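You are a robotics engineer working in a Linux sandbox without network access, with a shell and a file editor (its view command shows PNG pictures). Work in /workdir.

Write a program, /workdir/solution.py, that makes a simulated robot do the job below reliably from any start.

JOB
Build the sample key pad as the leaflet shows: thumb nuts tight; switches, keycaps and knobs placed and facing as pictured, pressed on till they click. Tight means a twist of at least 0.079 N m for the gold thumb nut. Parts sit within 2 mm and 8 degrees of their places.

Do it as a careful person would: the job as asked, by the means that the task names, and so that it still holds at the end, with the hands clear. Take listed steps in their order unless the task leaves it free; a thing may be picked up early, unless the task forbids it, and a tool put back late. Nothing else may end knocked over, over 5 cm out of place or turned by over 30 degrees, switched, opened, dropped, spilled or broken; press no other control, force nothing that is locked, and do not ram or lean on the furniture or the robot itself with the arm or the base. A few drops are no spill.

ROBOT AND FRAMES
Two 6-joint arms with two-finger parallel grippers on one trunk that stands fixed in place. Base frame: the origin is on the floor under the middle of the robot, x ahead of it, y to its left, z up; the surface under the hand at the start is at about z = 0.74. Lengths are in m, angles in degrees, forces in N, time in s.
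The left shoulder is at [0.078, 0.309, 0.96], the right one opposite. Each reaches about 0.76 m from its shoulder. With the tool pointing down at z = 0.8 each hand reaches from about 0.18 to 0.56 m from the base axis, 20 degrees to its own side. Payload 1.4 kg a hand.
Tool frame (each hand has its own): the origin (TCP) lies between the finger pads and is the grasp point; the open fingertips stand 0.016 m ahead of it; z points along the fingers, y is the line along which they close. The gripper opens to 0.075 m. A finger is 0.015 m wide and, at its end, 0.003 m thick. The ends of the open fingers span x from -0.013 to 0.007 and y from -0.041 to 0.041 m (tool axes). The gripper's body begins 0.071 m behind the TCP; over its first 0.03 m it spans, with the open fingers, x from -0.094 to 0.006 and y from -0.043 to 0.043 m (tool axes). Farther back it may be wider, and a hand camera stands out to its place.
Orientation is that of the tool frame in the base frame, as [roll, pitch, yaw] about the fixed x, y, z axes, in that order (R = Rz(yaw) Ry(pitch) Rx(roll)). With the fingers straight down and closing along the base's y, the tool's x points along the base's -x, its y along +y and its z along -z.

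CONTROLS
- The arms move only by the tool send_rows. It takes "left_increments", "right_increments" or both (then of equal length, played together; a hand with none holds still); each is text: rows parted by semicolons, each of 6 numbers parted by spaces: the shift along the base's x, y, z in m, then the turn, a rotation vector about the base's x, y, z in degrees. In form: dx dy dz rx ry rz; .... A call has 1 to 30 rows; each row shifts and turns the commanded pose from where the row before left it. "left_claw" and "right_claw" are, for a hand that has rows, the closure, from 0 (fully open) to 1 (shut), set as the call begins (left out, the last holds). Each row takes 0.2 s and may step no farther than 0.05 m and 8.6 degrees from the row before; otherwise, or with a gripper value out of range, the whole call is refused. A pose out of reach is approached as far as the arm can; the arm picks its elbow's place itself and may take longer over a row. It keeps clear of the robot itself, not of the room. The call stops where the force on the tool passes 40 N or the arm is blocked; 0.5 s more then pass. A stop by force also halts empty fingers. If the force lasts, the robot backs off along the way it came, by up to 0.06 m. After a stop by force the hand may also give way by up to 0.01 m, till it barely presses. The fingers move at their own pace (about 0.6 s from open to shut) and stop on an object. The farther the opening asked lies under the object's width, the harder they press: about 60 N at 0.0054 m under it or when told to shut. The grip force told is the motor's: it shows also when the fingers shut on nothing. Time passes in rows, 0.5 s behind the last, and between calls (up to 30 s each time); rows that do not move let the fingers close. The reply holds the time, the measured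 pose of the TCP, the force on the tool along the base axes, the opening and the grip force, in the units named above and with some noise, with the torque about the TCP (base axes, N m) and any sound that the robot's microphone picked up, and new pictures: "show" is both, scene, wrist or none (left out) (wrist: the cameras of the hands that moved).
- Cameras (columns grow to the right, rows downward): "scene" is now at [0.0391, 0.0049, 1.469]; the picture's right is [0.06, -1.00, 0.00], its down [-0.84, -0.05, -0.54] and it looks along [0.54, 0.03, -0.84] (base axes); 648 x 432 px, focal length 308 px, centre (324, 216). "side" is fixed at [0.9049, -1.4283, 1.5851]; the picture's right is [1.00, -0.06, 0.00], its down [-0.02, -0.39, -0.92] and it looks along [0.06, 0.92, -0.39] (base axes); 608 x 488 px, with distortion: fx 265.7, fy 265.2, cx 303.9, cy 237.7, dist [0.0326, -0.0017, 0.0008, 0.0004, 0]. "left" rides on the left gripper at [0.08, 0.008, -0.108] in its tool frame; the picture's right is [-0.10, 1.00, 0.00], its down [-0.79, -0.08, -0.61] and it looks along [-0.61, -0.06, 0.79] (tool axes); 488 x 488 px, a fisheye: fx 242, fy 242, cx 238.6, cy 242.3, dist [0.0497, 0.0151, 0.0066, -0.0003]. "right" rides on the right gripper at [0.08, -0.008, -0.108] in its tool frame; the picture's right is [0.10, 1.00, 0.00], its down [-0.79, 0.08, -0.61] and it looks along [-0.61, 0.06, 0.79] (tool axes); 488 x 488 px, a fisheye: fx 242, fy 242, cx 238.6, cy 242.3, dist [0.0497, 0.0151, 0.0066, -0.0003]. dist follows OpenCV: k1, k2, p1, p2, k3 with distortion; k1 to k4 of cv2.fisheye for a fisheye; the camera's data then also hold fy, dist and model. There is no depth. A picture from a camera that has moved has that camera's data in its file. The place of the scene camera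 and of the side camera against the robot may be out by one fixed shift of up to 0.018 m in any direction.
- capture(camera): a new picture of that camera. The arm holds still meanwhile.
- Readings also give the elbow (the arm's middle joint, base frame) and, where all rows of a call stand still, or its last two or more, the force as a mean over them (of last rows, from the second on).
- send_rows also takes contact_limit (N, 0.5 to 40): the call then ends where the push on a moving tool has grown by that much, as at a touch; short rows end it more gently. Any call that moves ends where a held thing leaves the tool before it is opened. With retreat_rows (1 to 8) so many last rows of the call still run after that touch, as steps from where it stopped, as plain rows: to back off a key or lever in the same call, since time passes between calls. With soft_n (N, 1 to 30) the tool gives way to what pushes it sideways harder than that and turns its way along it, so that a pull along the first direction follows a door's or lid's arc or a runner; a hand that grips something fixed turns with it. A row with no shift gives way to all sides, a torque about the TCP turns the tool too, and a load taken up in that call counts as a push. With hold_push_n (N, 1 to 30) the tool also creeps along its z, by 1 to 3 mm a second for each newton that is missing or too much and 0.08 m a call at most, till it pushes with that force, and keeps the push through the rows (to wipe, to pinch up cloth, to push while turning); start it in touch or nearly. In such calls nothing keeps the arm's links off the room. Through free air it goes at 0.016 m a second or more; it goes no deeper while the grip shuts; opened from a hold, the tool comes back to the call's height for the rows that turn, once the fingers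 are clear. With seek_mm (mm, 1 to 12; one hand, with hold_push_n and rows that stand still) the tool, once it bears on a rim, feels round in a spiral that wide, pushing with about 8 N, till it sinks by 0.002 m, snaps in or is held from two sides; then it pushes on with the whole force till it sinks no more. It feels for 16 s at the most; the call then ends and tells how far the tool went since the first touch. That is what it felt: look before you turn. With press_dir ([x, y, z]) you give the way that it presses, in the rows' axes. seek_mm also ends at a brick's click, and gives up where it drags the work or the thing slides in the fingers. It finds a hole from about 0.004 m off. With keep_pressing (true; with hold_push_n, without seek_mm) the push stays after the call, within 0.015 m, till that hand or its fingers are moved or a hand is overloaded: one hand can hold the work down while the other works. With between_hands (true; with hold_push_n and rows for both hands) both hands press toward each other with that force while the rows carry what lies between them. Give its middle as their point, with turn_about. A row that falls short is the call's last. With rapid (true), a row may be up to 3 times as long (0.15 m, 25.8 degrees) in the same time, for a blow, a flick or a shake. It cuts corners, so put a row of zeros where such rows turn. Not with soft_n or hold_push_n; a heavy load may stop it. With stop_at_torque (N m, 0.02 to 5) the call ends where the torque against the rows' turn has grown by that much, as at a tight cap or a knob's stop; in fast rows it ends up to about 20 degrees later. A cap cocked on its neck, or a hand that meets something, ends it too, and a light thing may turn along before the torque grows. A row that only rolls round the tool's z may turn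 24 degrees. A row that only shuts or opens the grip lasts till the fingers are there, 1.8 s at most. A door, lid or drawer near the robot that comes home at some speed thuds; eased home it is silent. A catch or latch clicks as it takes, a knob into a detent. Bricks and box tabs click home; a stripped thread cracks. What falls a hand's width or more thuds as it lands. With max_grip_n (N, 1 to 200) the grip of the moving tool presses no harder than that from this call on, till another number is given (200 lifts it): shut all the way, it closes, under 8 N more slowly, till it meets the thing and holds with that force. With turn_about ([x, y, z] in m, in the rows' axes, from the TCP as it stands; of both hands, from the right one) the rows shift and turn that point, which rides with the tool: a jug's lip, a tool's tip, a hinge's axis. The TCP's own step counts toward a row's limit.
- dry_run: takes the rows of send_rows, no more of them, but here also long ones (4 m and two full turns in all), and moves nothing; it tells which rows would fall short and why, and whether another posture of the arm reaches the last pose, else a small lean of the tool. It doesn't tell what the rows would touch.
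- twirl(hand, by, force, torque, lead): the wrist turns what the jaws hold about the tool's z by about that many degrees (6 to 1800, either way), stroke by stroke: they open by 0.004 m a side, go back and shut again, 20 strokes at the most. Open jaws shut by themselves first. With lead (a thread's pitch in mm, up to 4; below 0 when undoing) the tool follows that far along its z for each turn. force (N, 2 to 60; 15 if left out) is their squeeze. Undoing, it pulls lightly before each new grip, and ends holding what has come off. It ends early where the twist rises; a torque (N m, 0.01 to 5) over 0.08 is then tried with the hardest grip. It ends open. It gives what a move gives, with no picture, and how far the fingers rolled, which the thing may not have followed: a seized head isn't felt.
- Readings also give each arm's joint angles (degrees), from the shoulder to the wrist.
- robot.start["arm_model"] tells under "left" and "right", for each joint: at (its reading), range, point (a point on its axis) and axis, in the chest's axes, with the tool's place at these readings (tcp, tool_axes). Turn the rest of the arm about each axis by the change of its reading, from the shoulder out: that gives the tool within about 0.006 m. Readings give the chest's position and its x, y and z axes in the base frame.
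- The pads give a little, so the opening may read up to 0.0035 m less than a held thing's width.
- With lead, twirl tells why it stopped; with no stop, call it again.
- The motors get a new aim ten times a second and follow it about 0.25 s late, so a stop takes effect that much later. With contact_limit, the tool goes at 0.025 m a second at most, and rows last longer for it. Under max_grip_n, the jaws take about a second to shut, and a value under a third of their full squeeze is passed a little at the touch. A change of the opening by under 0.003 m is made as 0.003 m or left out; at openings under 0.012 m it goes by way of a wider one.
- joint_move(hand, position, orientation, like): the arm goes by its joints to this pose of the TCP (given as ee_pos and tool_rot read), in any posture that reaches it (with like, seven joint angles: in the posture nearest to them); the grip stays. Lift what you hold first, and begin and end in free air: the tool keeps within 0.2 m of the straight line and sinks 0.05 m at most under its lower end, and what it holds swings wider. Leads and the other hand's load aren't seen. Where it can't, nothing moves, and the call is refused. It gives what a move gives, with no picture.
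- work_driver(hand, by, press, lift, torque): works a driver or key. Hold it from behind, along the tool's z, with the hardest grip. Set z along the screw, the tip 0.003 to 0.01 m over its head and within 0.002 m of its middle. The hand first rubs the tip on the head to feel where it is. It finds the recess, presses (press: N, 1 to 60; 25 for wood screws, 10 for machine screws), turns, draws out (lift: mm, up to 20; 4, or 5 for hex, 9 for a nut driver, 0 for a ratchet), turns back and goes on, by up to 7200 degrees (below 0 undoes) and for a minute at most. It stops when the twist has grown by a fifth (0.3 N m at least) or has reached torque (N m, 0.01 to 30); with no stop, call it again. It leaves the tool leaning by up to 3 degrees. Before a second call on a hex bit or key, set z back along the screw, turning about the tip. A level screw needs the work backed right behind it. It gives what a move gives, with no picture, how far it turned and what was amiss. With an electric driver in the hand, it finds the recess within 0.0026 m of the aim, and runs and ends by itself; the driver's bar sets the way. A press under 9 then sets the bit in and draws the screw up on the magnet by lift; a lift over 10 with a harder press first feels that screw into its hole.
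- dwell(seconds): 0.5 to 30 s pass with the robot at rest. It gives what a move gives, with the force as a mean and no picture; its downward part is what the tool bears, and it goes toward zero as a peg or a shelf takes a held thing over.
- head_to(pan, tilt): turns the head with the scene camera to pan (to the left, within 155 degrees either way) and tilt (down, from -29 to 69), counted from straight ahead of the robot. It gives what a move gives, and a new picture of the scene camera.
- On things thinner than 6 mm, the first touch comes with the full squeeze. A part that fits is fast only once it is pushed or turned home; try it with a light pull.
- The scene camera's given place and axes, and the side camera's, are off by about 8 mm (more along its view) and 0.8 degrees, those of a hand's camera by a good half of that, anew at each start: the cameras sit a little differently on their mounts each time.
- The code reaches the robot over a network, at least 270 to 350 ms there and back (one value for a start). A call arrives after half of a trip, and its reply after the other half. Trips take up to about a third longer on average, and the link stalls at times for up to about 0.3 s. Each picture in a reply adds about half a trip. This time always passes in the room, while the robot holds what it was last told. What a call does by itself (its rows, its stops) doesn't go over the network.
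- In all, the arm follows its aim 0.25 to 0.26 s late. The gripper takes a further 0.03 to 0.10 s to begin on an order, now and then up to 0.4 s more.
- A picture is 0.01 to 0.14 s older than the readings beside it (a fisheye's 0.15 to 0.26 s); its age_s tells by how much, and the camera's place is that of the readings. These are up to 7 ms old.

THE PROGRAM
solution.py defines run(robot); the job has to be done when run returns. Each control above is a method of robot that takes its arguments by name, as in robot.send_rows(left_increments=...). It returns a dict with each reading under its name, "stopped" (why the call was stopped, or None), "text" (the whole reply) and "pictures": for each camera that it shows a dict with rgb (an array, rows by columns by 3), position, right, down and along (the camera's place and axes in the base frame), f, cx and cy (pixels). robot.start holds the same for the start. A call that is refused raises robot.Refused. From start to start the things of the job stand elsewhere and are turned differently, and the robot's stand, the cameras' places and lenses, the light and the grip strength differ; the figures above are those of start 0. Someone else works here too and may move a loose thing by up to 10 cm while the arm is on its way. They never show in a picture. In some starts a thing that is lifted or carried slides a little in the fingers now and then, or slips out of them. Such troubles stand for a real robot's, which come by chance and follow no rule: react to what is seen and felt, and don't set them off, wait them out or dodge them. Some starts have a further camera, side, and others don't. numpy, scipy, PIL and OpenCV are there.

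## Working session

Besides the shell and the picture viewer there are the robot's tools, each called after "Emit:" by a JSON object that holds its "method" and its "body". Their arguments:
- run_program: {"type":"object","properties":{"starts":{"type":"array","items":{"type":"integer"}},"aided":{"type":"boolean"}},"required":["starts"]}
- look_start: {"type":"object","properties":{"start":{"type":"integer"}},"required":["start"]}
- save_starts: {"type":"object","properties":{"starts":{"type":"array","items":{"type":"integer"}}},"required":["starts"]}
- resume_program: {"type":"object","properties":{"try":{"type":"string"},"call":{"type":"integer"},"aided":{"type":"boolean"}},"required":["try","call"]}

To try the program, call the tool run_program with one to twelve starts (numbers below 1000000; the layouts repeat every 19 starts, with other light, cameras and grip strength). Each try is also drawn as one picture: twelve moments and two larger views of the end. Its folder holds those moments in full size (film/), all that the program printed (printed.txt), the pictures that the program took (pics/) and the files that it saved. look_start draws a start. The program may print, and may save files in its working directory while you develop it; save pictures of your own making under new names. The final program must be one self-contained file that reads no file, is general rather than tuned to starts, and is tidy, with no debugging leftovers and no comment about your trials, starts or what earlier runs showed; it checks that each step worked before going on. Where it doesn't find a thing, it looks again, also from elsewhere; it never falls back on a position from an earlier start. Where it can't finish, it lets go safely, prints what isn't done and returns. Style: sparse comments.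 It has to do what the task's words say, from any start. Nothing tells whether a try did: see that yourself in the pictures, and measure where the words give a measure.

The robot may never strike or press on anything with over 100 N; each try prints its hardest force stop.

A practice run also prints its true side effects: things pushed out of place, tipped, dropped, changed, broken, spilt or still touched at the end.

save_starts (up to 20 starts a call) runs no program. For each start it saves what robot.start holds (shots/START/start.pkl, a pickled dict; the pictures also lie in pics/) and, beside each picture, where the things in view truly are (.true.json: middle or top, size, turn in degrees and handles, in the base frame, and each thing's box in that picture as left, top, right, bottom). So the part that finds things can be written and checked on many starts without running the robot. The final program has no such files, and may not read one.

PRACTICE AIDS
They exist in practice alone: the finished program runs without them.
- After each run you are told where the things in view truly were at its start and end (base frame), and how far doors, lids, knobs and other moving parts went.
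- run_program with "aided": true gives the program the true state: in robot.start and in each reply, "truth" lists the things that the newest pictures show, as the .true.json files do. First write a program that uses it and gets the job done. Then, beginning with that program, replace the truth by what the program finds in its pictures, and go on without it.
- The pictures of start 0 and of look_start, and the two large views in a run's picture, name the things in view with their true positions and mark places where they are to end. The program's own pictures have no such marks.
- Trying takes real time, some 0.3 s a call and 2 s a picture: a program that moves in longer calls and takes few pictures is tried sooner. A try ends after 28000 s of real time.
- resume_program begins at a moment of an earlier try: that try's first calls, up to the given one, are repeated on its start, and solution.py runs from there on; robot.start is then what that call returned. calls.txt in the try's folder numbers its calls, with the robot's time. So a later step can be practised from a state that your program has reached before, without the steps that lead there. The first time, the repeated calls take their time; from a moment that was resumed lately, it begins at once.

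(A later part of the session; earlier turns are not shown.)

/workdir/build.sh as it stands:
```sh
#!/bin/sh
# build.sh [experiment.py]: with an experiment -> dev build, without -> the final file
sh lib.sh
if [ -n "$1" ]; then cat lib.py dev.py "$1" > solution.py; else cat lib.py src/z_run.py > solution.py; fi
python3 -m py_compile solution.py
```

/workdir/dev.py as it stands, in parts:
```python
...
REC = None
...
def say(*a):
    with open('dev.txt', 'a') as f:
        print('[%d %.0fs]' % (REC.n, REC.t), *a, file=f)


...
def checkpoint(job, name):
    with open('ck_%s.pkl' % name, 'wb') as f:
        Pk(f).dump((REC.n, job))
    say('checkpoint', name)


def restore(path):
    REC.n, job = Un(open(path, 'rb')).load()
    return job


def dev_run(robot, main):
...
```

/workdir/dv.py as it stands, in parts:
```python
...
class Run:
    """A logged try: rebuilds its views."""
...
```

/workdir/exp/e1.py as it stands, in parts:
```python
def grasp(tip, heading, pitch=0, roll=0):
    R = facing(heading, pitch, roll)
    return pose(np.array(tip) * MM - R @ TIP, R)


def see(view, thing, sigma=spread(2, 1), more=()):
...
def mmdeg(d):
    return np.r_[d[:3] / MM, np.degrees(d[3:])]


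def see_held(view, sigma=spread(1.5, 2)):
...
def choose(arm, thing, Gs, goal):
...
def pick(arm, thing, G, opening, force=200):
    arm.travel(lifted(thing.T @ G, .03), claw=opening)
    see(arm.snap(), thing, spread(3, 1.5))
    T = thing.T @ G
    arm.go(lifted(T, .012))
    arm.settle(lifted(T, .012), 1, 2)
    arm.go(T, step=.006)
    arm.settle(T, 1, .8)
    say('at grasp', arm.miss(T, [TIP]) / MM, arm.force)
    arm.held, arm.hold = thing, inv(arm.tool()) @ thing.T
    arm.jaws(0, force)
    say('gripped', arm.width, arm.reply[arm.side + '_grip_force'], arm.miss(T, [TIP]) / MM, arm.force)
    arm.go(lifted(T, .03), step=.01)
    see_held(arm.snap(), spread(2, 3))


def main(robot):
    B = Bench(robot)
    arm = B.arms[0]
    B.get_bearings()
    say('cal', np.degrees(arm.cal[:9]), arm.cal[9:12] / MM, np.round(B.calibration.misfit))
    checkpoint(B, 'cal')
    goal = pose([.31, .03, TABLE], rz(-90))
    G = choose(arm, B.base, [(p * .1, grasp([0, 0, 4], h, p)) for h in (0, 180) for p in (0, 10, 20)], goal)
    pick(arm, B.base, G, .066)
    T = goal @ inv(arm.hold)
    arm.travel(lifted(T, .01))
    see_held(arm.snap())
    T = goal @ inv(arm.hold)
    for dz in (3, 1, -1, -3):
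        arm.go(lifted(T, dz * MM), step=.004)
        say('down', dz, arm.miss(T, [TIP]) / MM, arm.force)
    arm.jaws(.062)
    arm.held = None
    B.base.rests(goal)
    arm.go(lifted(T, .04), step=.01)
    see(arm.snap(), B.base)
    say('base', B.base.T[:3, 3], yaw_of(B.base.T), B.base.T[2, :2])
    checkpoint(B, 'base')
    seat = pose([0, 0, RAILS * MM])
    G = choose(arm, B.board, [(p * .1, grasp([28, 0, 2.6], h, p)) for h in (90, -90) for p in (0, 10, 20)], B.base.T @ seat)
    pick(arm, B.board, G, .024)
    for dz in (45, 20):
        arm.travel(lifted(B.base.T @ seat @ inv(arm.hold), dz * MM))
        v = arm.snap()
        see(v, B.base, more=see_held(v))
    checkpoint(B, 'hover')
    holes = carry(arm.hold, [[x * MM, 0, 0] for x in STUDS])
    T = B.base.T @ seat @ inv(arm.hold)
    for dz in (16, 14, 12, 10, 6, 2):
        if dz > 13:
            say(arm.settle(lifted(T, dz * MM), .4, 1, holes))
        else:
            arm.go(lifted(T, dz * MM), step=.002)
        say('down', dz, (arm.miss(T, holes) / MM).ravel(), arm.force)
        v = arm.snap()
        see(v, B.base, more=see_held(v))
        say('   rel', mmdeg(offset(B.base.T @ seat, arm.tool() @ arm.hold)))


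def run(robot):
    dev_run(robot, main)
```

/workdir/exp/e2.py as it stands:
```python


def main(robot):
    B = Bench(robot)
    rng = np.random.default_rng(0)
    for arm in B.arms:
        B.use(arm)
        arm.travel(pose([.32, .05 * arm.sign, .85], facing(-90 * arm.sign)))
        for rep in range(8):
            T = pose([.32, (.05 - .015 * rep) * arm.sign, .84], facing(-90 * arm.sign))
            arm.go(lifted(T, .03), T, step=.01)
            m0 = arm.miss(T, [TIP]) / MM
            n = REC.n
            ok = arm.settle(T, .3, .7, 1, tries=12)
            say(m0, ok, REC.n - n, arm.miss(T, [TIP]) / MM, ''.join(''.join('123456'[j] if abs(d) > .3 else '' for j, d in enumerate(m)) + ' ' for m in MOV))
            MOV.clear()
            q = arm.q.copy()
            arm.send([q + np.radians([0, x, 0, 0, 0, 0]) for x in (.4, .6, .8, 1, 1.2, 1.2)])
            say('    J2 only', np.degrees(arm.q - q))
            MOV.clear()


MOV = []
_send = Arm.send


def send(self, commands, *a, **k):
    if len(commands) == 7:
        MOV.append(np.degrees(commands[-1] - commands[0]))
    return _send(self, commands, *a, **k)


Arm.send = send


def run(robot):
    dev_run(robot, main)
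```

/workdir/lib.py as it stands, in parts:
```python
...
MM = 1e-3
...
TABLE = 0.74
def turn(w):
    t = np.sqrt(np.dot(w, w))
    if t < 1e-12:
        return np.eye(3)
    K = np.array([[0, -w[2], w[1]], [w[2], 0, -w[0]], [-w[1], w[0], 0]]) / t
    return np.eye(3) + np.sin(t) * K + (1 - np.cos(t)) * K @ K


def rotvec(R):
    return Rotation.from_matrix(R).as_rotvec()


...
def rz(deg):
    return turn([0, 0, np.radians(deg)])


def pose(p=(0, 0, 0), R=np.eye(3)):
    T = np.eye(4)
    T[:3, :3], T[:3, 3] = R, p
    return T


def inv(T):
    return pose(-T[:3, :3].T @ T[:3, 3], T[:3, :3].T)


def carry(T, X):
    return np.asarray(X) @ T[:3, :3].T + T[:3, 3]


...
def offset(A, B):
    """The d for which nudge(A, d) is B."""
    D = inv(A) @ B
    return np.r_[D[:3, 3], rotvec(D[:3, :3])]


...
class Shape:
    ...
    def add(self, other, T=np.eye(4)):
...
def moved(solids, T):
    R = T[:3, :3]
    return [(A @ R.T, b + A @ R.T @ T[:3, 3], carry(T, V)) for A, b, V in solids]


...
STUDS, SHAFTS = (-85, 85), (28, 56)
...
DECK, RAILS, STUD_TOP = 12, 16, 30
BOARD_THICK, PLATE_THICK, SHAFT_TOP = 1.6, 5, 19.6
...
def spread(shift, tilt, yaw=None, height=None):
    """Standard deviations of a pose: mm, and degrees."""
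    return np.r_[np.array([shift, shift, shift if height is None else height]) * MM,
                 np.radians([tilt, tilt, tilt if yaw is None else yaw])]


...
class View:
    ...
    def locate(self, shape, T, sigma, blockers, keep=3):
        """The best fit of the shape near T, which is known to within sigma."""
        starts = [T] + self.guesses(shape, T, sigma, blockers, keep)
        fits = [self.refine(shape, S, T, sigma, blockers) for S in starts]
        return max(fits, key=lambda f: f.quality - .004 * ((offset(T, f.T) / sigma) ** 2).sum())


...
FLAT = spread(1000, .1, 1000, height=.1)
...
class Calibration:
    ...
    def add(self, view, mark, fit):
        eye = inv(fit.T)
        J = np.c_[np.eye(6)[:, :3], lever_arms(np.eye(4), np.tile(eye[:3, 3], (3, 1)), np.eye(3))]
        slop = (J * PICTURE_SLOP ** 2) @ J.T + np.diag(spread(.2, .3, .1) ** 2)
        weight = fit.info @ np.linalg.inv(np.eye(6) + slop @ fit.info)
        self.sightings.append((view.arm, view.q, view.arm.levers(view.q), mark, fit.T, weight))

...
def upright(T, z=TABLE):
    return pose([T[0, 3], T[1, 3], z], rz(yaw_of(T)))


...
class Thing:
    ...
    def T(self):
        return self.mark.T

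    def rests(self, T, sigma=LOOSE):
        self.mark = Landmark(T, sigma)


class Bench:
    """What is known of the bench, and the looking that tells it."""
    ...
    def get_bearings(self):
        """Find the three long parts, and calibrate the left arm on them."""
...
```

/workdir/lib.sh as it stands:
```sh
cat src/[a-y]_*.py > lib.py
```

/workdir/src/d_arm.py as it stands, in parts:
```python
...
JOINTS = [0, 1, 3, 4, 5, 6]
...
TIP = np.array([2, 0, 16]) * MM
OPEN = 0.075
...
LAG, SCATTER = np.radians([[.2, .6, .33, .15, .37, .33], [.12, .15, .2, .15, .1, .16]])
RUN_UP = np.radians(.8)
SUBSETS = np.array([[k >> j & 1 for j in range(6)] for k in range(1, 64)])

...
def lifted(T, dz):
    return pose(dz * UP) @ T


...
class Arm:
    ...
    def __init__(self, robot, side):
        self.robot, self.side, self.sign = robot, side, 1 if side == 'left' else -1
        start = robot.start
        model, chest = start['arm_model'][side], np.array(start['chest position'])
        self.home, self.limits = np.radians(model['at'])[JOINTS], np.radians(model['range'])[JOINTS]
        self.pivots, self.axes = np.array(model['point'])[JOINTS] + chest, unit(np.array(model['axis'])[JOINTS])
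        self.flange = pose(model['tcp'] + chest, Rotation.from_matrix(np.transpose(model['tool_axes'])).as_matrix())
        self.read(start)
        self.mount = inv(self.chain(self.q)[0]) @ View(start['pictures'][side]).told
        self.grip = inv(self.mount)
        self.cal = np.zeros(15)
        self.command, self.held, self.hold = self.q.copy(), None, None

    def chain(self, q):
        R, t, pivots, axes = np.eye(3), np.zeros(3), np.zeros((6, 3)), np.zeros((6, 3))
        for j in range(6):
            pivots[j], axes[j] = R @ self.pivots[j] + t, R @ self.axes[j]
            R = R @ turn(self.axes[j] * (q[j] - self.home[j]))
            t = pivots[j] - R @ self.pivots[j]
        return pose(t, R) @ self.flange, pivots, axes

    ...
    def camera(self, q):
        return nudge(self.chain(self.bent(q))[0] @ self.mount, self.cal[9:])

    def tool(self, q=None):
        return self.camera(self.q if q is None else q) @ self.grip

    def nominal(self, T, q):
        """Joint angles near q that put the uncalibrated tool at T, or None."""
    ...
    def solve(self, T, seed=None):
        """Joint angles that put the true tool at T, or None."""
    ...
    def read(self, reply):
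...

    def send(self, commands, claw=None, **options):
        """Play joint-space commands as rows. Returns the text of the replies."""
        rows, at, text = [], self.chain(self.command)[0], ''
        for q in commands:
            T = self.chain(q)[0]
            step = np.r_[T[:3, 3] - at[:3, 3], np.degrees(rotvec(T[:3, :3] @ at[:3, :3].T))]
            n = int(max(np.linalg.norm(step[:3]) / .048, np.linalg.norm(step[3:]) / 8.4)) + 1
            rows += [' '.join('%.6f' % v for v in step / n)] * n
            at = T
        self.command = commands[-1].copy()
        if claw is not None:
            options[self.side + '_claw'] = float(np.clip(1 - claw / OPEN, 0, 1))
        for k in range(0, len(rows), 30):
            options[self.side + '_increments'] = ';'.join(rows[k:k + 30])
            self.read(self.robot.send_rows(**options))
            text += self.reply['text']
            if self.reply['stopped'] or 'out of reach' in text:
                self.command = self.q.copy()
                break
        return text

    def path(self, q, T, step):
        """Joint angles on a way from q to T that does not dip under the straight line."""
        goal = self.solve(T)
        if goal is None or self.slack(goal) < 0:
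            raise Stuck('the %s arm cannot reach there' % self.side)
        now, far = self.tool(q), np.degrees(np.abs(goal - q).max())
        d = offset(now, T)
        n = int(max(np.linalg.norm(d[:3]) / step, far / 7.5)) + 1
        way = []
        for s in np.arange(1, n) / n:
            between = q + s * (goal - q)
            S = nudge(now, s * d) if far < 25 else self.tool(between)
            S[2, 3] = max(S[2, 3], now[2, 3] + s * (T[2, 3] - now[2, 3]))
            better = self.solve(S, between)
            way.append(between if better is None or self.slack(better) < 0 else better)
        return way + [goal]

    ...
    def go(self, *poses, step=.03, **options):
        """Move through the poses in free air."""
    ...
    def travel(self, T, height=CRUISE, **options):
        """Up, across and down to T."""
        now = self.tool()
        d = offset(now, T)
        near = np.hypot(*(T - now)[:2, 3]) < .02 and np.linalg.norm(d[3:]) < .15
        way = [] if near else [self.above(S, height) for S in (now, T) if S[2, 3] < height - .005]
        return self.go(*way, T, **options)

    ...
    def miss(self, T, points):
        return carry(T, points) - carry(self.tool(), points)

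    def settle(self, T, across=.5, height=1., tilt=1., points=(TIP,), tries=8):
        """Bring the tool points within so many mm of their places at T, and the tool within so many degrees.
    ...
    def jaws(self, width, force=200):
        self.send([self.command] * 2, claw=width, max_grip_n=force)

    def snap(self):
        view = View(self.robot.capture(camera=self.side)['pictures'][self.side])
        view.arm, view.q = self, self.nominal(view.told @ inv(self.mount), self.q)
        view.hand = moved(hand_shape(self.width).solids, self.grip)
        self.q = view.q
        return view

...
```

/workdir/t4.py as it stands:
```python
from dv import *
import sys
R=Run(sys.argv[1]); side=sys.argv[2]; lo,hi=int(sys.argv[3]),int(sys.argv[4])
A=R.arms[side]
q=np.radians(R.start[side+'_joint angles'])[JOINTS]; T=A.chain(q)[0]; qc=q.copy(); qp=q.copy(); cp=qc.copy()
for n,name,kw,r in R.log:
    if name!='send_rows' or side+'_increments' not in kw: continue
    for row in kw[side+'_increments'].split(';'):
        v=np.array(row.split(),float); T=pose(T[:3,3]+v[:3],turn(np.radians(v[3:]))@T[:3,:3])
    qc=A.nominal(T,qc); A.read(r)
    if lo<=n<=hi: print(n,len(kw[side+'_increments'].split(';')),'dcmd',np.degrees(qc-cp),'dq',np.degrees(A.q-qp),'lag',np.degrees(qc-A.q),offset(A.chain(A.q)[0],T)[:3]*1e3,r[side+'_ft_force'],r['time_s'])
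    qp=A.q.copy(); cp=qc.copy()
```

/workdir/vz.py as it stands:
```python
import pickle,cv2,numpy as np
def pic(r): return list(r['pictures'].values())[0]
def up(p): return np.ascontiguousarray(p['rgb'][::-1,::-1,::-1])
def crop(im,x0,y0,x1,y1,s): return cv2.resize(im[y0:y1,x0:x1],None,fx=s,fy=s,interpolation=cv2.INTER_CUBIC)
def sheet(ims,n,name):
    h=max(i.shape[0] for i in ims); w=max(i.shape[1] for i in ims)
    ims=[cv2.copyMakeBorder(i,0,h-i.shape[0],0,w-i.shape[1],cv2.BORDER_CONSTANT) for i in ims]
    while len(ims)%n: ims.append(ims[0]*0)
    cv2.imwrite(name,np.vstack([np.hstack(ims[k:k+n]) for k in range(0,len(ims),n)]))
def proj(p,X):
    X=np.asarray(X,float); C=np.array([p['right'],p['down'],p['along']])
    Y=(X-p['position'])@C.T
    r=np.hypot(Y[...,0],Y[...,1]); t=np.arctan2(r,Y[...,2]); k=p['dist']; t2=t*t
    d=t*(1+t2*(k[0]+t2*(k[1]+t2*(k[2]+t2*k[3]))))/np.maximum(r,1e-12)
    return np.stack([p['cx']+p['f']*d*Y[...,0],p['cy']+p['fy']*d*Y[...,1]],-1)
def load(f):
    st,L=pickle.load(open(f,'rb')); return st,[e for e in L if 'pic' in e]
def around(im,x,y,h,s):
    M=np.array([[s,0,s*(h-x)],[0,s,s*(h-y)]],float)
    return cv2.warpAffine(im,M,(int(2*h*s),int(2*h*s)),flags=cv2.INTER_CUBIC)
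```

```bash
cd /workdir && python3 - <<'E'
import pickle,numpy as np
np.set_printoptions(precision=2,suppress=True,linewidth=170)
out=pickle.load(open('runs/010_start0/lag.pkl','rb'))
L0=np.array([.22,.66,.33,.16,.42,.35])
for i,o in enumerate(out):
    if o[0] in('dither','8s','ease'): print(i,'%6s'%o[0],o[3]-(0 if o[0]=='dither' else o[1]*L0))
E
export OMP_NUM_THREADS=1; python3 t4.py 011_start0 right 100 190 | awk 'NR%4==0' | sed 's/dcmd.*lag/lag/' | cut -c1-100
```

```text
3     8s [ 0.07  0.04 -0.33  0.1   0.1   0.21]
4   ease [ 0.07 -0.11  0.06  0.02  0.21  0.27]
6 dither [ 0.04  0.11 -0.54  0.28 -0.17  0.29]
10     8s [-0.1   0.2  -0.33  0.21 -0.01 -0.06]
11   ease [-0.09  0.   -0.27 -0.03 -0.01 -0.07]
13 dither [-0.04  0.07 -0.19  0.12 -0.12  0.06]
17     8s [-0.07  0.13  0.05  0.15  0.08 -0.16]
18   ease [-0.22 -0.06  0.   -0.23 -0.08 -0.34]
20 dither [ 0.05  0.33 -0.26  0.04  0.03  0.18]
24     8s [ 0.13  0.12 -0.51  0.36  0.03  0.18]
25   ease [ 0.   -0.05 -0.11 -0.1  -0.13  0.05]
27 dither [ 0.11 -0.11 -0.28 -0.09 -0.1   0.02]
31     8s [-0.    0.05 -0.32  0.26 -0.1   0.19]
32   ease [ 0.24  0.17 -0.62  0.66  0.04  0.27]
34 dither [ 0.05  0.39 -0.65  0.54 -0.12  0.18]
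38     8s [ 0.23 -0.19 -0.27  0.4   0.25  0.01]
39   ease [ 0.19 -0.05 -0.21  0.03  0.11  0.21]
41 dither [ 0.05  0.14 -0.05 -0.1  -0.05  0.25]
45     8s [ 0.01 -0.   -0.13  0.05  0.11  0.25]
46   ease [ 0.07  0.08 -0.44  0.33  0.   -0.13]
48 dither [-0.01  0.17 -0.28 -0.02 -0.07  0.17]
52     8s [ 0.17 -0.01 -0.05 -0.3   0.1   0.42]
53   ease [ 0.28 -0.28  0.09 -0.19  0.06  0.24]
55 dither [ 0.1  -0.26 -0.1   0.08 -0.09 -0.05]
59     8s [ 0.15 -0.08  0.09 -0.26  0.13  0.32]
60   ease [ 0.21  0.17 -0.45  0.15  0.16  0.01]
62 dither [ 0.11  0.07 -0.06  0.01  0.06  0.2 ]
103 7 lag [ 0.09  0.7  -0.25 -0.02 -0.01  0.49] [-0.55  0.72  3.29] [-0.2, -1.3, 1.2] 245.4
107 7 lag [ 0.05  0.8  -0.17  0.12  0.43  0.28] [1.53 0.31 3.86] [-0.4, -1.1, 0.3] 254.8
111 9 lag [ 0.09  1.03 -0.18 -0.05 -0.18  0.04] [0.01 1.45 5.79] [-0.5, 0.2, 0.6] 264.2
115 6 lag [ 0.08  0.77 -0.02  0.07  0.02 -0.09] [1.05 1.48 4.52] [0.2, 0.0, 1.1] 273.2
119 7 lag [ 0.03  0.05 -0.04  0.06  0.02 -0.4 ] [-0.02 -0.15  0.11] [0.3, 0.7, 0.3] 282.6
123 7 lag [ 0.06  0.01  0.27  0.01  0.57 -0.16] [ 1.97 -0.16  0.75] [-0.2, -0.1, 0.4] 291.7
127 7 lag [-0.01  0.07 -0.16  0.15  0.46 -0.39] [ 0.78 -1.47 -0.43] [0.0, -0.7, -0.9] 300.9
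131 7 lag [-0.08  0.07 -0.06  0.04  0.32  0.26] [ 0.88 -0.97  0.09] [-0.1, -0.5, -1.4] 310.1
135 7 lag [-0.04  0.1  -0.06 -0.02  0.31 -0.01] [ 0.55 -1.06  0.33] [0.0, 0.2, 0.1] 319.4
139 7 lag [-0.29  0.74  0.31 -0.23  0.28  0.04] [ 3.59 -0.81  6.15] [0.3, 0.0, -0.3] 328.6
143 7 lag [-0.06  0.72 -0.24  0.07  0.54 -0.76] [ 1.56 -1.87  3.65] [-0.8, -1.0, 0.5] 337.8
147 6 lag [-0.11  0.85 -0.17  0.18  0.02 -0.3 ] [1.86 0.11 4.92] [-0.1, -0.5, 0.8] 346.8
151 7 lag [-0.09  0.68 -0.15 -0.08  0.22 -0.08] [ 0.98 -0.8   4.09] [0.5, -0.9, 0.1] 356.2
155 7 lag [-0.06  0.08 -0.06 -0.05  0.41 -0.12] [ 0.66 -1.61  0.16] [-0.8, 0.3, 0.4] 365.5
159 7 lag [-0.48 -0.06  0.19 -0.21 -0.48 -0.98] [ 1.38 -2.37  0.58] [1.4, 0.5, -0.5] 374.6
163 7 lag [-0.13  0.12  0.02 -0.47  0.35 -0.73] [-0.2  -3.07  1.09] [0.5, 0.1, 0.9] 383.9
167 7 lag [-0.55  0.81 -0.1  -0.09 -0.49 -0.91] [ 2.45 -2.27  5.64] [-1.5, -1.3, 0.9] 393.1
171 7 lag [-0.36  0.01  0.34 -0.03 -0.3  -0.51] [ 2.5  -0.88  1.44] [-0.6, -0.1, 0.4] 402.5
175 6 lag [-0.08  0.48 -0.03 -0.24  0.04 -0.09] [ 0.22 -0.72  3.46] [-0.9, -1.5, 0.0] 411.6
179 7 lag [-0.07  0.65 -0.1  -0.27 -0.01 -0.74] [-0.01 -1.03  4.58] [-1.0, -1.6, -0.4] 421.0
183 7 lag [-0.09  0.93 -0.09  0.11  0.36 -0.23] [ 2.54 -0.46  6.2 ] [0.6, -0.3, 0.8] 430.2
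187 7 lag [-0.13  0.21  0.52 -0.17  0.31 -0.79] [ 2.96 -0.96  3.43] [1.3, 0.5, 0.9] 439.4
```

```bash
cd /workdir && cat > t5.py <<'E'
from dv import *
import sys
def test(run,side,f,g=None):
    R=Run(run); A=R.arms[side]
    q=np.radians(R.start[side+'_joint angles'])[JOINTS]; T=A.chain(q)[0]; qc=q.copy(); qp=q.copy(); res=[]
    for n,name,kw,r in R.log:
        if name!='send_rows' or side+'_increments' not in kw: continue
        hist=[qc]
        for row in kw[side+'_increments'].split(';'):
            v=f(np.array(row.split(),float)); T=pose(T[:3,3]+v[:3],turn(np.radians(v[3:]))@T[:3,:3]); qc=A.nominal(T,qc); hist.append(qc)
        if g: T=g(T)
        A.read(r)
        if len(hist)==8:
            d=np.degrees(hist[-1]-hist[2]); res.append(np.where(np.abs(d)>1,np.degrees(qc-A.q)-np.sign(d)*np.degrees(LAG),np.nan))
    res=np.array(res); return np.sqrt(np.nanmean(res**2,0)),res
import warnings; warnings.simplefilter('ignore')
for name,f in dict(exact=lambda v:v,r4=lambda v:np.r_[v[:3].round(4),v[3:]],r41=lambda v:np.r_[v[:3].round(4),v[3:].round(1)],r42=lambda v:np.r_[v[:3].round(4),v[3:].round(2)],r5=lambda v:np.r_[v[:3].round(5),v[3:].round(2)]).items():
    print(name,[test(r,s,f)[0] for r,s in (('011_start0','left'),('011_start0','right'),('010_start0','left'))])
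for s in ('left','right'):
  res=test('011_start0',s,lambda v:v)[1]
  for k in range(0,len(res),10): print(np.nanmean(res[k:k+10],0),np.nanstd(res[k:k+10],0))
E
export OMP_NUM_THREADS=1; python3 t5.py
```

```text
exact [array([ nan, 0.5 , 1.13, 0.46, 0.16, 0.14]), array([0.28, 0.24, 0.6 , 0.23, 0.12, 0.32]), array([0.16, 0.27, 0.37, 0.32, 0.15, 0.16])]
r4 [array([ nan, 0.23, 0.53, 0.24, 0.16, 0.15]), array([0.13, 0.27, 0.59, 0.24, 0.12, 0.17]), array([0.15, 0.25, 0.33, 0.32, 0.15, 0.17])]
r41 [array([ nan, 0.93, 1.44, 1.4 , 0.61, 0.43]), array([0.52, 1.04, 0.59, 1.16, 1.2 , 0.42]), array([0.23, 0.31, 0.36, 0.35, 0.51, 0.6 ])]
r42 [array([ nan, 0.23, 0.57, 0.26, 0.13, 0.14]), array([0.13, 0.26, 0.6 , 0.24, 0.12, 0.16]), array([0.15, 0.25, 0.32, 0.29, 0.14, 0.18])]
r5 [array([ nan, 0.48, 1.11, 0.47, 0.13, 0.15]), array([0.29, 0.25, 0.6 , 0.23, 0.12, 0.27]), array([0.16, 0.27, 0.35, 0.29, 0.14, 0.16])]
[  nan  0.2  -0.29  0.09 -0.09  0.11] [ nan 0.06 0.   0.17 0.17 0.09]
[  nan  0.41 -0.9   0.26  0.07  0.03] [ nan 0.13 0.   0.28 0.06 0.13]
[  nan  0.25 -0.83  0.2   0.03 -0.09] [ nan 0.17 0.   0.19 0.04 0.15]
[  nan  0.33   nan  0.13  0.17 -0.04] [ nan 0.16  nan 0.16 0.07 0.07]
[  nan  0.41 -0.73  0.29  0.16  0.03] [ nan 0.17 0.64 0.23 0.12 0.13]
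[  nan  0.53 -1.25  0.5   0.11  0.05] [ nan 0.25 0.   0.17 0.09 0.12]
[  nan  0.63 -1.3   0.62  0.05  0.05] [ nan 0.11 0.19 0.19 0.1  0.14]
[  nan  0.62 -1.47  0.6   0.15 -0.06] [ nan 0.12 0.14 0.24 0.04 0.17]
[ 0.34  0.15 -0.6   0.14 -0.02  0.03] [0.   0.24 0.   0.14 0.14 0.16]
[-0.13 -0.12   nan -0.02 -0.02 -0.12] [0.   0.12  nan 0.11 0.12 0.15]
[-0.3  -0.16   nan  0.02 -0.03 -0.23] [0.16 0.    nan 0.16 0.1  0.16]
[-0.29  0.16   nan  0.18  0.02 -0.37] [0.05 0.15  nan 0.21 0.12 0.1 ]
[-0.31  0.2    nan -0.03 -0.08 -0.52] [0.05 0.13  nan 0.22 0.09 0.1 ]
[-0.26  0.19   nan  0.04 -0.02 -0.29] [0.08 0.2   nan 0.32 0.09 0.16]
[-0.13  0.14   nan -0.   -0.03 -0.34] [0.   0.22  nan 0.02 0.1  0.13]
[-0.11 -0.05   nan  0.   -0.07 -0.38] [0.   0.25  nan 0.24 0.12 0.17]
```

```bash
cd /workdir && python3 - <<'E'
s=open('src/d_arm.py').read()
a=s.index("    def send(self"); b=s.index("    def path(self")
s=s[:a]+'''    def send(self, commands, claw=None, **options):
        """Play joint-space commands as rows. Returns the text of the replies."""
        rows, text = [], ''
        for q in commands:
            T = self.chain(q)[0]
            while True:
                step = np.r_[(T - self.aim)[:3, 3], np.degrees(rotvec(T[:3, :3] @ self.aim[:3, :3].T))]
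                n = int(max(np.linalg.norm(step[:3]) / .048, np.linalg.norm(step[3:]) / 8.4)) + 1
                step = np.r_[(step[:3] / n).round(4), (step[3:] / n).round(2)]  # the robot keeps no more digits
                self.aim = pose(self.aim[:3, 3] + step[:3], turn(np.radians(step[3:])) @ self.aim[:3, :3])
                rows.append(' '.join('%.4f' % v for v in step))
                if n == 1:
                    break
        self.command = commands[-1].copy()
        if claw is not None:
            options[self.side + '_claw'] = float(np.clip(1 - claw / OPEN, 0, 1))
        for k in range(0, len(rows), 30):
            options[self.side + '_increments'] = ';'.join(rows[k:k + 30])
            self.read(self.robot.send_rows(**options))
            text += self.reply['text']
            if self.reply['stopped'] or 'out of reach' in text:
                self.believe(self.q)
                break
        return text

    def believe(self, command):
        self.command, self.aim = command.copy(), self.chain(command)[0]

'''+s[b:]
s=s.replace("        self.command, self.held, self.hold = self.q.copy(), None, None\n","        self.held = self.hold = None\n        self.believe(self.q)\n")
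open('src/d_arm.py','w').write(s)
s=open('exp/e2.py').read()
s=s.replace("range(8)","range(6)").replace(".015 * rep",".02 * rep")
open('exp/e2.py','w').write(s)
E
sh build.sh exp/e2.py
```

```text
(no output)
```

Emit:
{"method": "run_program", "body": {"starts": [0], "aided": true}}

```text
start 0: the program ran to its end; ended at 315 s after 133 calls; force stops 0; side effects: none; picture: runs/012_start0/film.png
truly, at the start (base frame, m): key pad base middle [0.454, 0.014, 0.755], turned -9.0 degrees; key pad board middle [0.417, 0.297, 0.752], turned -115.0 degrees; switch plate middle [0.582, 0.289, 0.758], turned -89.0 degrees; gold thumb nut middle [0.418, -0.159, 0.747], turned 106.0 degrees; plain silver knob middle [0.54, -0.168, 0.748], turned -33.0 degrees; gold thumb nut middle [0.605, -0.203, 0.747], turned -24.0 degrees; plain silver knob middle [0.396, -0.222, 0.748], turned -45.0 degrees; red key switch middle [0.69, -0.264, 0.748], turned -80.0 degrees; brown key switch middle [0.584, -0.06, 0.748], turned 172.0 degrees; blue key switch middle [0.351, -0.207, 0.748], turned 69.0 degrees; yellow key switch middle [0.682, -0.153, 0.748], turned 113.0 degrees; white back keycap middle [0.667, 0.056, 0.745], turned 68.0 degrees; green play keycap middle [0.518, 0.192, 0.745], turned -55.0 degrees; orange pause keycap middle [0.607, 0.101, 0.745], turned -157.0 degrees; grey skip keycap middle [0.485, -0.274, 0.745], turned 59.0 degrees; corroded grey battery middle [0.61, -0.46, 0.766], turned -90.0 degrees
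truly, at the end (base frame, m): key pad base middle [0.454, 0.014, 0.755], turned -9.0 degrees; key pad board middle [0.417, 0.297, 0.752], turned -115.0 degrees; switch plate middle [0.582, 0.289, 0.758], turned -89.0 degrees; gold thumb nut middle [0.418, -0.159, 0.747], turned 106.0 degrees; plain silver knob middle [0.54, -0.168, 0.748], turned -33.0 degrees; gold thumb nut middle [0.605, -0.203, 0.747], turned -24.0 degrees; plain silver knob middle [0.396, -0.222, 0.748], turned -45.0 degrees; red key switch middle [0.69, -0.264, 0.748], turned -80.0 degrees; brown key switch middle [0.584, -0.06, 0.748], turned 172.0 degrees; blue key switch middle [0.351, -0.207, 0.748], turned 69.0 degrees; yellow key switch middle [0.682, -0.153, 0.748], turned 113.0 degrees; white back keycap middle [0.667, 0.056, 0.745], turned 68.0 degrees; green play keycap middle [0.518, 0.192, 0.745], turned -55.0 degrees; orange pause keycap middle [0.607, 0.101, 0.745], turned -157.0 degrees; grey skip keycap middle [0.485, -0.274, 0.745], turned 59.0 degrees
calls 133 pictures 0 sim 314.8 real 173
```

```bash
cd /workdir && cat $(ls -d runs/* | tail -1)/dev.txt; sed -i 's/for name,f in dict.*/for name,f in dict(exact=lambda v:v).items():/; s/011_start0/012_start0/g' t5.py; OMP_NUM_THREADS=1 python3 t5.py
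```

```text
[10 24s] [[ 0.87 -1.96 -0.  ]] True 7 [[ 0.11  0.15 -0.  ]] 123456 234 45 4 56 456 56 456 45 
[11 27s]     J2 only [-0.01  0.83 -0.02  0.03  0.06 -0.01]
[13 32s] [[ 0.27 -0.42 -0.71]] True 1 [[ 0.04 -0.28 -0.6 ]] 56 
[14 34s]     J2 only [ 0.04  0.48  0.07 -0.12  0.1   0.07]
[27 64s] [[ 0.56 -0.92  2.09]] False 12 [[ 0.84 -1.03 -0.87]] 256 5 256 4 56 56 456 26 2 246 256 256 
[28 66s]     J2 only [0.04 0.57 0.12 0.01 0.11 0.02]
[41 97s] [[ 0.36 -2.35  0.18]] False 12 [[-0.43 -0.59  1.31]] 2456 56 56 4 2456 45 6 6 56 26 26 2 
[42 99s]     J2 only [-0.01  0.72  0.02 -0.01  0.07 -0.  ]
[50 118s] [[ 0.57 -0.26  0.21]] True 7 [[-0.12  0.23  0.31]] 6 256 46 56 46 6 46 
[51 120s]     J2 only [ 0.06  0.08  0.45 -0.45  0.04  0.07]
[62 145s] [[ 0.46  1.68 -1.9 ]] True 10 [[ 0.23  0.18 -0.29]] 256 2456 45 256 256 26 245 24 45 26 
[63 147s]     J2 only [ 0.01  0.32  0.56 -0.34  0.01  0.  ]
[76 183s] [[ 0.88  0.7  -1.11]] True 10 [[-0.19  0.12 -0.12]] 234 246 245 6 26 2456 46 45 46 6 2 
[77 185s]     J2 only [-0.01  0.46  0.09 -0.35 -0.04 -0.01]
[84 201s] [[ 1.27  0.95 -0.09]] True 6 [[-0.23 -0.11  0.31]] 45 56 5 26 46 456 
[85 204s]     J2 only [-0.1   0.27  0.15 -0.25  0.07 -0.01]
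[93 222s] [[1.77 0.64 0.31]] True 7 [[-0.17  0.1  -0.5 ]] 45 45 246 25 46 46 6 
[94 224s]     J2 only [-0.01  0.57 -0.02  0.01  0.09  0.1 ]
[107 255s] [[ 1.1  -0.92 -0.5 ]] False 12 [[ 0.72  0.43 -0.41]] 256 245 45 26 26 456 456 56 46 26 46 46 
[108 257s]     J2 only [ 0.01  0.7   0.03  0.25 -0.02  0.16]
[121 287s] [[ 0.97 -0.28 -2.1 ]] False 12 [[-0.42 -0.28  0.6 ]] 2456 256 56 56 256 256 6 56 6 6 25 256 
[122 289s]     J2 only [ 0.13  0.81 -0.23  0.17  0.14  0.01]
[132 313s] [[-0.48  0.49 -1.1 ]] True 9 [[-0.1  -0.19 -0.12]] 256 56 26 256 2456 256 25 456 46 
[133 315s]     J2 only [ 0.07  0.6  -0.01  0.05 -0.07  0.18]
exact [array([ nan, 0.29, 0.61, 0.18, 0.14, 0.16]), array([0.41, 0.26, 0.4 , 0.23, 0.14, 0.16]), array([0.16, 0.27, 0.37, 0.32, 0.15, 0.16])]
[  nan  0.3  -0.61 -0.09  0.01 -0.02] [ nan 0.14 0.   0.16 0.17 0.12]
[ nan 0.12  nan 0.07 0.14 0.03] [ nan 0.29  nan 0.12 0.09 0.13]
[  nan  0.37   nan  0.21 -0.01 -0.06] [ nan 0.14  nan 0.05 0.11 0.18]
[  nan  0.03   nan  0.07 -0.11 -0.09] [ nan 0.14  nan 0.12 0.04 0.13]
[  nan  0.2    nan  0.08 -0.07 -0.09] [ nan 0.17  nan 0.19 0.08 0.14]
[ 0.41  0.16 -0.24 -0.07 -0.01  0.05] [0.   0.29 0.32 0.24 0.12 0.22]
[  nan  0.01   nan  0.29  0.01 -0.  ] [ nan 0.03  nan 0.08 0.13 0.11]
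[  nan  0.08   nan -0.07 -0.01  0.01] [ nan 0.17  nan 0.23 0.08 0.16]
[  nan  0.31   nan  0.07 -0.04 -0.05] [ nan 0.07  nan 0.15 0.08 0.12]
[  nan -0.01   nan   nan  0.04  0.01] [ nan 0.16  nan  nan 0.2  0.1 ]
[  nan  0.3    nan  0.03 -0.08 -0.11] [ nan 0.07  nan 0.11 0.1  0.14]
```

```bash
cd /workdir && python3 - <<'E'
s=open('exp/e1.py').read()
head=s[:s.index("def main(robot)")]
head=head.replace('''    arm.go(lifted(T, .012))
    arm.settle(lifted(T, .012), 1, 2)
    arm.go(T, step=.006)
    arm.settle(T, 1, .8)
''','''    arm.go(lifted(T, .012))
    arm.settle(lifted(T, .012), 1.5, 3)
    arm.go(T, step=.004)
    if abs(arm.miss(T, [TIP])[0, 2]) > MM:
        arm.go(lifted(T, .005), lifted(T, arm.miss(T, [TIP])[0, 2] / 2), step=.004)
''')
head+='''
def run(robot):
    dev_run(robot, main)


'''
open('exp/h1.py','w').write(head)
open('exp/e1.py','w').write('''
def main(robot):
    B = Bench(robot)
    arm = B.arms[0]
    B.get_bearings()
    goal = pose([.31, .03, TABLE], rz(-90))
    G = choose(arm, B.base, [(p * .1, grasp([0, 0, 4], h, p)) for h in (0, 180) for p in (0, 10, 20)], goal)
    pick(arm, B.base, G, .066)
    T = goal @ inv(arm.hold)
    arm.travel(lifted(T, .01))
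    arm.go(lifted(T, -.001), step=.004)
    say('down', arm.miss(T, [TIP]) / MM, arm.force)
    arm.jaws(.062)
    arm.held = None
    B.base.rests(goal)
    arm.go(lifted(T, .04), step=.01)
    see(arm.snap(), B.base)
    B.base.rests(upright(B.base.T), FLAT)
    views = []
    for x, h, z in ((28, 90, 40), (0, 0, 45), (-85, 45, 45), (85, 45, 45), (-40, 0, 40), (56, 0, 40)):
        arm.travel(B.base.T @ grasp([x, 0, z], h), height=.8)
        v = arm.snap()
        fit = v.locate(B.base.shape, inv(arm.camera(v.q)) @ B.base.T, spread(2, 1), v.hand)
        B.calibration.add(v, B.base.mark, fit)
        views.append((v, fit))
    for k in range(2):
        for v, fit in views:
            say('res', mmdeg(offset(B.base.T, arm.camera(v.q) @ fit.T)))
        B.calibration.solve(3)
    seat = pose([0, 0, RAILS * MM])
    G = choose(arm, B.board, [(p * .1, grasp([28, 0, 2.6], h, p)) for h in (90, -90) for p in (0, 10, 20)], B.base.T @ seat)
    pick(arm, B.board, G, .024)
    arm.travel(lifted(B.base.T @ seat @ inv(arm.hold), .02))
    checkpoint(B, 'hover')
    holes = carry(arm.hold, [[x * MM, 0, 0] for x in STUDS])
    for off in ((0, 0), (0, 1), (0, -1), (1, 0), (-1, 0), (0, 2), (0, -2), (2, 0), (0, 0)):
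        see_held(arm.snap())
        T = B.base.T @ pose([off[0] * MM, off[1] * MM, RAILS * MM]) @ inv(arm.hold)
        rel = lambda: (carry(inv(B.base.T @ seat) @ arm.tool(), holes) / MM - [[-85, 0, 0], [85, 0, 0]]).ravel()
        ok = arm.settle(lifted(T, .016), .6, 1.2, 1, holes, 5)
        say(off, ok, rel(), arm.force)
        for dz in (12, 7):
            arm.go(lifted(T, dz * MM), step=.002)
            say('     ', dz, rel(), arm.force)
        if off != (0, 0) or REC.n < 100:
            arm.go(lifted(arm.tool(), .012), step=.004)
    arm.go(lifted(T, -.001), step=.002)
    say('     ', rel(), arm.force)
    arm.jaws(.022)
    arm.held = None
    arm.go(lifted(T, .04), step=.01)
    B.board.rests(B.base.T @ seat)
    see(arm.snap(), B.board)
    checkpoint(B, 'board')
''')
E
cat exp/h1.py exp/e1.py > exp/x.py; sh build.sh exp/x.py
```

```text
(no output)
```

Emit:
{"method": "run_program", "body": {"starts": [0], "aided": true}}

```text
start 0: the program ran to its end; ended at 272 s after 140 calls; force stops 0; side effects: none; picture: runs/013_start0/film.png
truly, at the start (base frame, m): key pad base middle [0.454, 0.014, 0.755], turned -9.0 degrees; key pad board middle [0.417, 0.297, 0.752], turned -115.0 degrees; switch plate middle [0.582, 0.289, 0.758], turned -89.0 degrees; gold thumb nut middle [0.418, -0.159, 0.747], turned 106.0 degrees; plain silver knob middle [0.54, -0.168, 0.748], turned -33.0 degrees; gold thumb nut middle [0.605, -0.203, 0.747], turned -24.0 degrees; plain silver knob middle [0.396, -0.222, 0.748], turned -45.0 degrees; red key switch middle [0.69, -0.264, 0.748], turned -80.0 degrees; brown key switch middle [0.584, -0.06, 0.748], turned 172.0 degrees; blue key switch middle [0.351, -0.207, 0.748], turned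 69.0 degrees; yellow key switch middle [0.682, -0.153, 0.748], turned 113.0 degrees; white back keycap middle [0.667, 0.056, 0.745], turned 68.0 degrees; green play keycap middle [0.518, 0.192, 0.745], turned -55.0 degrees; orange pause keycap middle [0.607, 0.101, 0.745], turned -157.0 degrees; grey skip keycap middle [0.485, -0.274, 0.745], turned 59.0 degrees; corroded grey battery middle [0.61, -0.46, 0.766], turned -90.0 degrees
truly, at the end (base frame, m): key pad base middle [0.292, 0.028, 0.755], turned -90.0 degrees; key pad board middle [0.292, 0.029, 0.766], turned -90.0 degrees; switch plate middle [0.582, 0.289, 0.758], turned -89.0 degrees; gold thumb nut middle [0.418, -0.159, 0.747], turned 106.0 degrees; plain silver knob middle [0.54, -0.168, 0.748], turned -33.0 degrees; gold thumb nut middle [0.605, -0.203, 0.747], turned -24.0 degrees; plain silver knob middle [0.396, -0.222, 0.748], turned -45.0 degrees; red key switch middle [0.69, -0.264, 0.748], turned -80.0 degrees; brown key switch middle [0.584, -0.06, 0.748], turned 172.0 degrees; blue key switch middle [0.351, -0.207, 0.748], turned 69.0 degrees; yellow key switch middle [0.682, -0.153, 0.748], turned 113.0 degrees; white back keycap middle [0.667, 0.056, 0.745], turned 68.0 degrees; green play keycap middle [0.518, 0.192, 0.745], turned -55.0 degrees; orange pause keycap middle [0.607, 0.101, 0.745], turned -157.0 degrees; grey skip keycap middle [0.485, -0.274, 0.745], turned 59.0 degrees; battery cover middle [0.495, -0.665, 0.82], turned -90.0 degrees
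calls 140 pictures 34 sim 271.3 real 241
```

```bash
cd /workdir && cat $(ls -d runs/* | tail -1)/dev.txt
```

```text
[27 57s] grasps 2
[29 64s] see base q 0.82 n 774 moved [ 1.02  1.74 -0.04 -0.32  0.21  0.22]
[35 76s] at grasp [[-2.52  1.94 -2.06]] [-0.2 -0.4  1.5]
[36 78s] gripped 0.0488 59.4 [[-1.75  1.45 -0.69]] [-1.2  0.8  0.8]
[38 79s] held base q 0.79 n 655 moved [ 0.69 -1.52  1.48 -0.5  -1.15 -0.13]
[40 88s] down [[ 4.8  -5.28 -0.83]] [-1.6  0.4  4.6]
[43 91s] see base q 0.82 n 773 moved [-5.23 -5.24  1.42 -0.33  0.22  0.01]
[55 112s] res [-1.02  0.56  0.72  0.24  0.3   0.43]
[55 112s] res [ 0.56 -0.94  1.62 -0.75  0.18 -0.14]
[55 112s] res [-0.61 -0.36  2.28 -0.04 -0.83 -0.05]
[55 112s] res [ 0.01 -0.49  1.    0.15  0.09 -0.06]
[55 112s] res [-1.29  0.54  1.59 -0.84  0.02  0.17]
[55 112s] res [ 0.18 -1.01  1.61 -0.72  0.41 -0.1 ]
[55 112s] res [-0.6   0.7  -0.26  0.28  0.24  0.4 ]
[55 112s] res [ 0.85 -0.6   0.51 -0.55  0.07 -0.17]
[55 112s] res [-0.41 -0.14  1.02  0.11 -0.86 -0.08]
[55 112s] res [ 0.5  -0.19  0.12  0.29  0.   -0.08]
[55 112s] res [-1.07  0.85  0.44 -0.64 -0.08  0.14]
[55 112s] res [ 0.59 -0.64  0.56 -0.52  0.28 -0.13]
[55 112s] grasps 1
[57 117s] see board q 0.75 n 591 moved [-0.48 -0.05  0.65  0.11 -0.06  0.04]
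[59 121s] at grasp [[ 0.55  0.01 -0.5 ]] [ 0.7 -0.1  0.3]
[60 122s] gripped 0.011 59.8 [[ 1.31 -0.41  0.43]] [-0.8 -1.3  0.8]
[62 124s] held board q 0.73 n 559 moved [ 0.12  1.04  0.84 -0.06  0.03 -0.41]
[63 129s] checkpoint hover
[64 129s] held board q 0.76 n 559 moved [-0.03  0.09 -0.12 -0.35 -0.15 -0.03]
[69 141s] (0, 0) True [ 0.48 -0.25 16.04  0.48 -0.36 15.36] [-0.8 -0.9 -0.1]
[70 143s]       12 [-0.96 -0.65 11.21 -0.96 -0.52 10.91] [ 0.8 -0.7 -0.3]
[71 145s]       7 [-0.55 -0.86  6.26 -0.55 -1.03  5.72] [0.1 0.6 0. ]
[73 146s] held board q 0.75 n 560 moved [-0.01 -0.02 -0.01  0.02 -0.05 -0.02]
[74 149s] (0, 1) True [-0.17  0.73 15.37 -0.18  1.35 16.36] [ 0.3  0.7 -0.4]
[75 151s]       12 [-0.54 -0.69 11.21 -0.54 -0.7  10.29] [-0.8  0.8 -0.6]
[76 152s]       7 [ 0.12 -0.41  7.61  0.11 -0.64  6.84] [-0.6  0.9 -0.2]
[78 154s] held board q 0.75 n 560 moved [ 0.01 -0.   -0.01  0.02  0.03  0.01]
[82 164s] (0, -1) True [-0.33 -0.7  16.72 -0.33 -0.58 15.69] [-1.  1.  0.]
[83 166s]       12 [ 0.45  0.79 14.1   0.45  1.24 13.96] [0.9 0.8 3.9]
[84 168s]       7 [ 0.07 -1.37  7.63  0.07 -1.22  7.16] [0.5 0.2 0.2]
[86 170s] held board q 0.75 n 560 moved [-0.01 -0.03  0.    0.04 -0.04  0.  ]
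[91 182s] (1, 0) False [-1.18 -2.01 14.43 -1.18 -1.57 13.71] [-0.9  0.6  0.3]
[92 183s]       12 [-0.33 -0.14 11.71 -0.34 -0.02 10.64] [-0.2  0.5 -0.5]
[93 185s]       7 [0.52 0.35 7.64 0.51 0.5  7.  ] [-0.3  0.9  0.4]
[95 186s] held board q 0.76 n 560 moved [ 0.02  0.05 -0.01 -0.21  0.03  0.01]
[100 199s] (-1, 0) False [-1.82 -0.75 16.24 -1.82 -1.17 14.74] [-0.4  0.7 -0.7]
[101 200s]       12 [-1.18 -0.   11.56 -1.18  0.51 11.46] [ 0.6 -0.5 -0.6]
[102 202s]       7 [-1.2  -0.56  6.99 -1.2  -0.16  6.31] [-0.9  0.4 -0.4]
[104 204s] held board q 0.75 n 560 moved [-0.01 -0.05  0.01  0.12 -0.03 -0.03]
[109 216s] (0, 2) False [-0.31  0.44 15.51 -0.32  1.15 15.18] [-1.2  0.   0.3]
[110 217s]       12 [-0.56  0.61 11.38 -0.56  0.96 10.71] [-0.5  1.1  0.2]
[111 219s]       7 [-1.08  0.37  6.37 -1.08  0.42  5.01] [-0.7  0.6  0.3]
[113 221s] held board q 0.75 n 560 moved [ 0.    0.   -0.01  0.04  0.02  0.04]
[116 228s] (0, -2) True [ 0.08 -1.6  16.61  0.07 -1.47 15.58] [-0.9  1.1 -0.8]
[117 230s]       12 [ 0.25 -1.15 13.37  0.25 -0.7  13.  ] [ 0.2  0.  -0.5]
[118 232s]       7 [-0.19 -1.16  5.68 -0.19 -0.73  5.84] [ 0.6 -0.4 -0.1]
[120 234s] held board q 0.75 n 560 moved [-0.01  0.01  0.   -0.04 -0.01 -0.02]
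[125 246s] (2, 0) False [-0.67  0.01 15.18 -0.67  0.03 14.28] [-1.3  0.3 -0.4]
[126 248s]       12 [-0.08 -0.21 10.94 -0.09 -0.05  9.  ] [-1.4  1.3  0. ]
[127 249s]       7 [ 0.45 -0.53  8.16  0.44 -0.48  6.29] [-0.1 -0.5 -0.2]
[129 251s] held board q 0.75 n 559 moved [ 0.02 -0.02 -0.01  0.07  0.03  0.03]
[134 263s] (0, 0) False [ 0.02  0.47 14.84  0.02  0.69 15.  ] [ 0.6 -0.7 -0.7]
[135 264s]       12 [-0.21  0.14 12.25 -0.21 -0.33 11.43] [0.1 0.3 0. ]
[136 266s]       7 [-0.09 -1.09  6.81 -0.1  -0.43  6.15] [ 0.1 -0.3 -0.4]
[137 268s]       [ 0.08 -0.53  0.76  0.08 -0.62  0.28] [ 1.3 -0.1  2.5]
[140 271s] see board q 0.75 n 592 moved [-0.37 -0.26  0.42  0.33 -0.09  0.08]
[140 271s] checkpoint board
```

```bash
cd /workdir && cat > exp/e1.py <<'E'

def main(robot):
    B = restore('/workdir/runs/013_start0/ck_board.pkl')
    arm = B.arms[0]
    seat = pose([0, 0, (RAILS + BOARD_THICK) * MM])
    Gs = [(p * .1 + abs(r), grasp([0, 0, -1.5], h, p, r)) for h in (0, 180) for p in (0, 10) for r in (0, 4, -4, 8, -8)]
    G = choose(arm, B.plate, Gs, B.base.T @ seat)
    say(G)
    arm.travel(lifted(B.base.T @ seat @ G, .025))
    v = arm.snap()
    see(v, B.board)
    see(v, B.base, more=moved(B.board.shape.solids, inv(arm.camera(v.q)) @ B.board.T))
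    pick(arm, B.plate, G, .062)
    arm.travel(lifted(B.base.T @ seat @ inv(arm.hold), .02))
    holes = carry(arm.hold, [[x * MM, 0, 0] for x in STUDS])
    see_held(arm.snap())
    T = B.base.T @ seat @ inv(arm.hold)
    rel = lambda: (carry(inv(B.base.T @ seat) @ arm.tool(), holes) / MM - [[-85, 0, 0], [85, 0, 0]]).ravel()
    ok = arm.settle(lifted(T, .017), .8, 2, 1, holes, 5)
    say(ok, rel(), arm.force)
    arm.snap()
    for dz in (11, 8, 4, -1):
        arm.go(lifted(T, dz * MM), step=.002)
        say('     ', dz, rel(), arm.force)
    see_held(arm.snap())
    arm.jaws(.06)
    arm.held = None
    arm.go(lifted(T, .04), step=.01)
    B.plate.rests(B.base.T @ seat)
    see(arm.snap(), B.plate)
    say('plate on base', mmdeg(offset(B.base.T, B.plate.T)))
    checkpoint(B, 'plate')
E
cat exp/h1.py exp/e1.py > exp/x.py; sh build.sh exp/x.py
```

```text
(no output)
```

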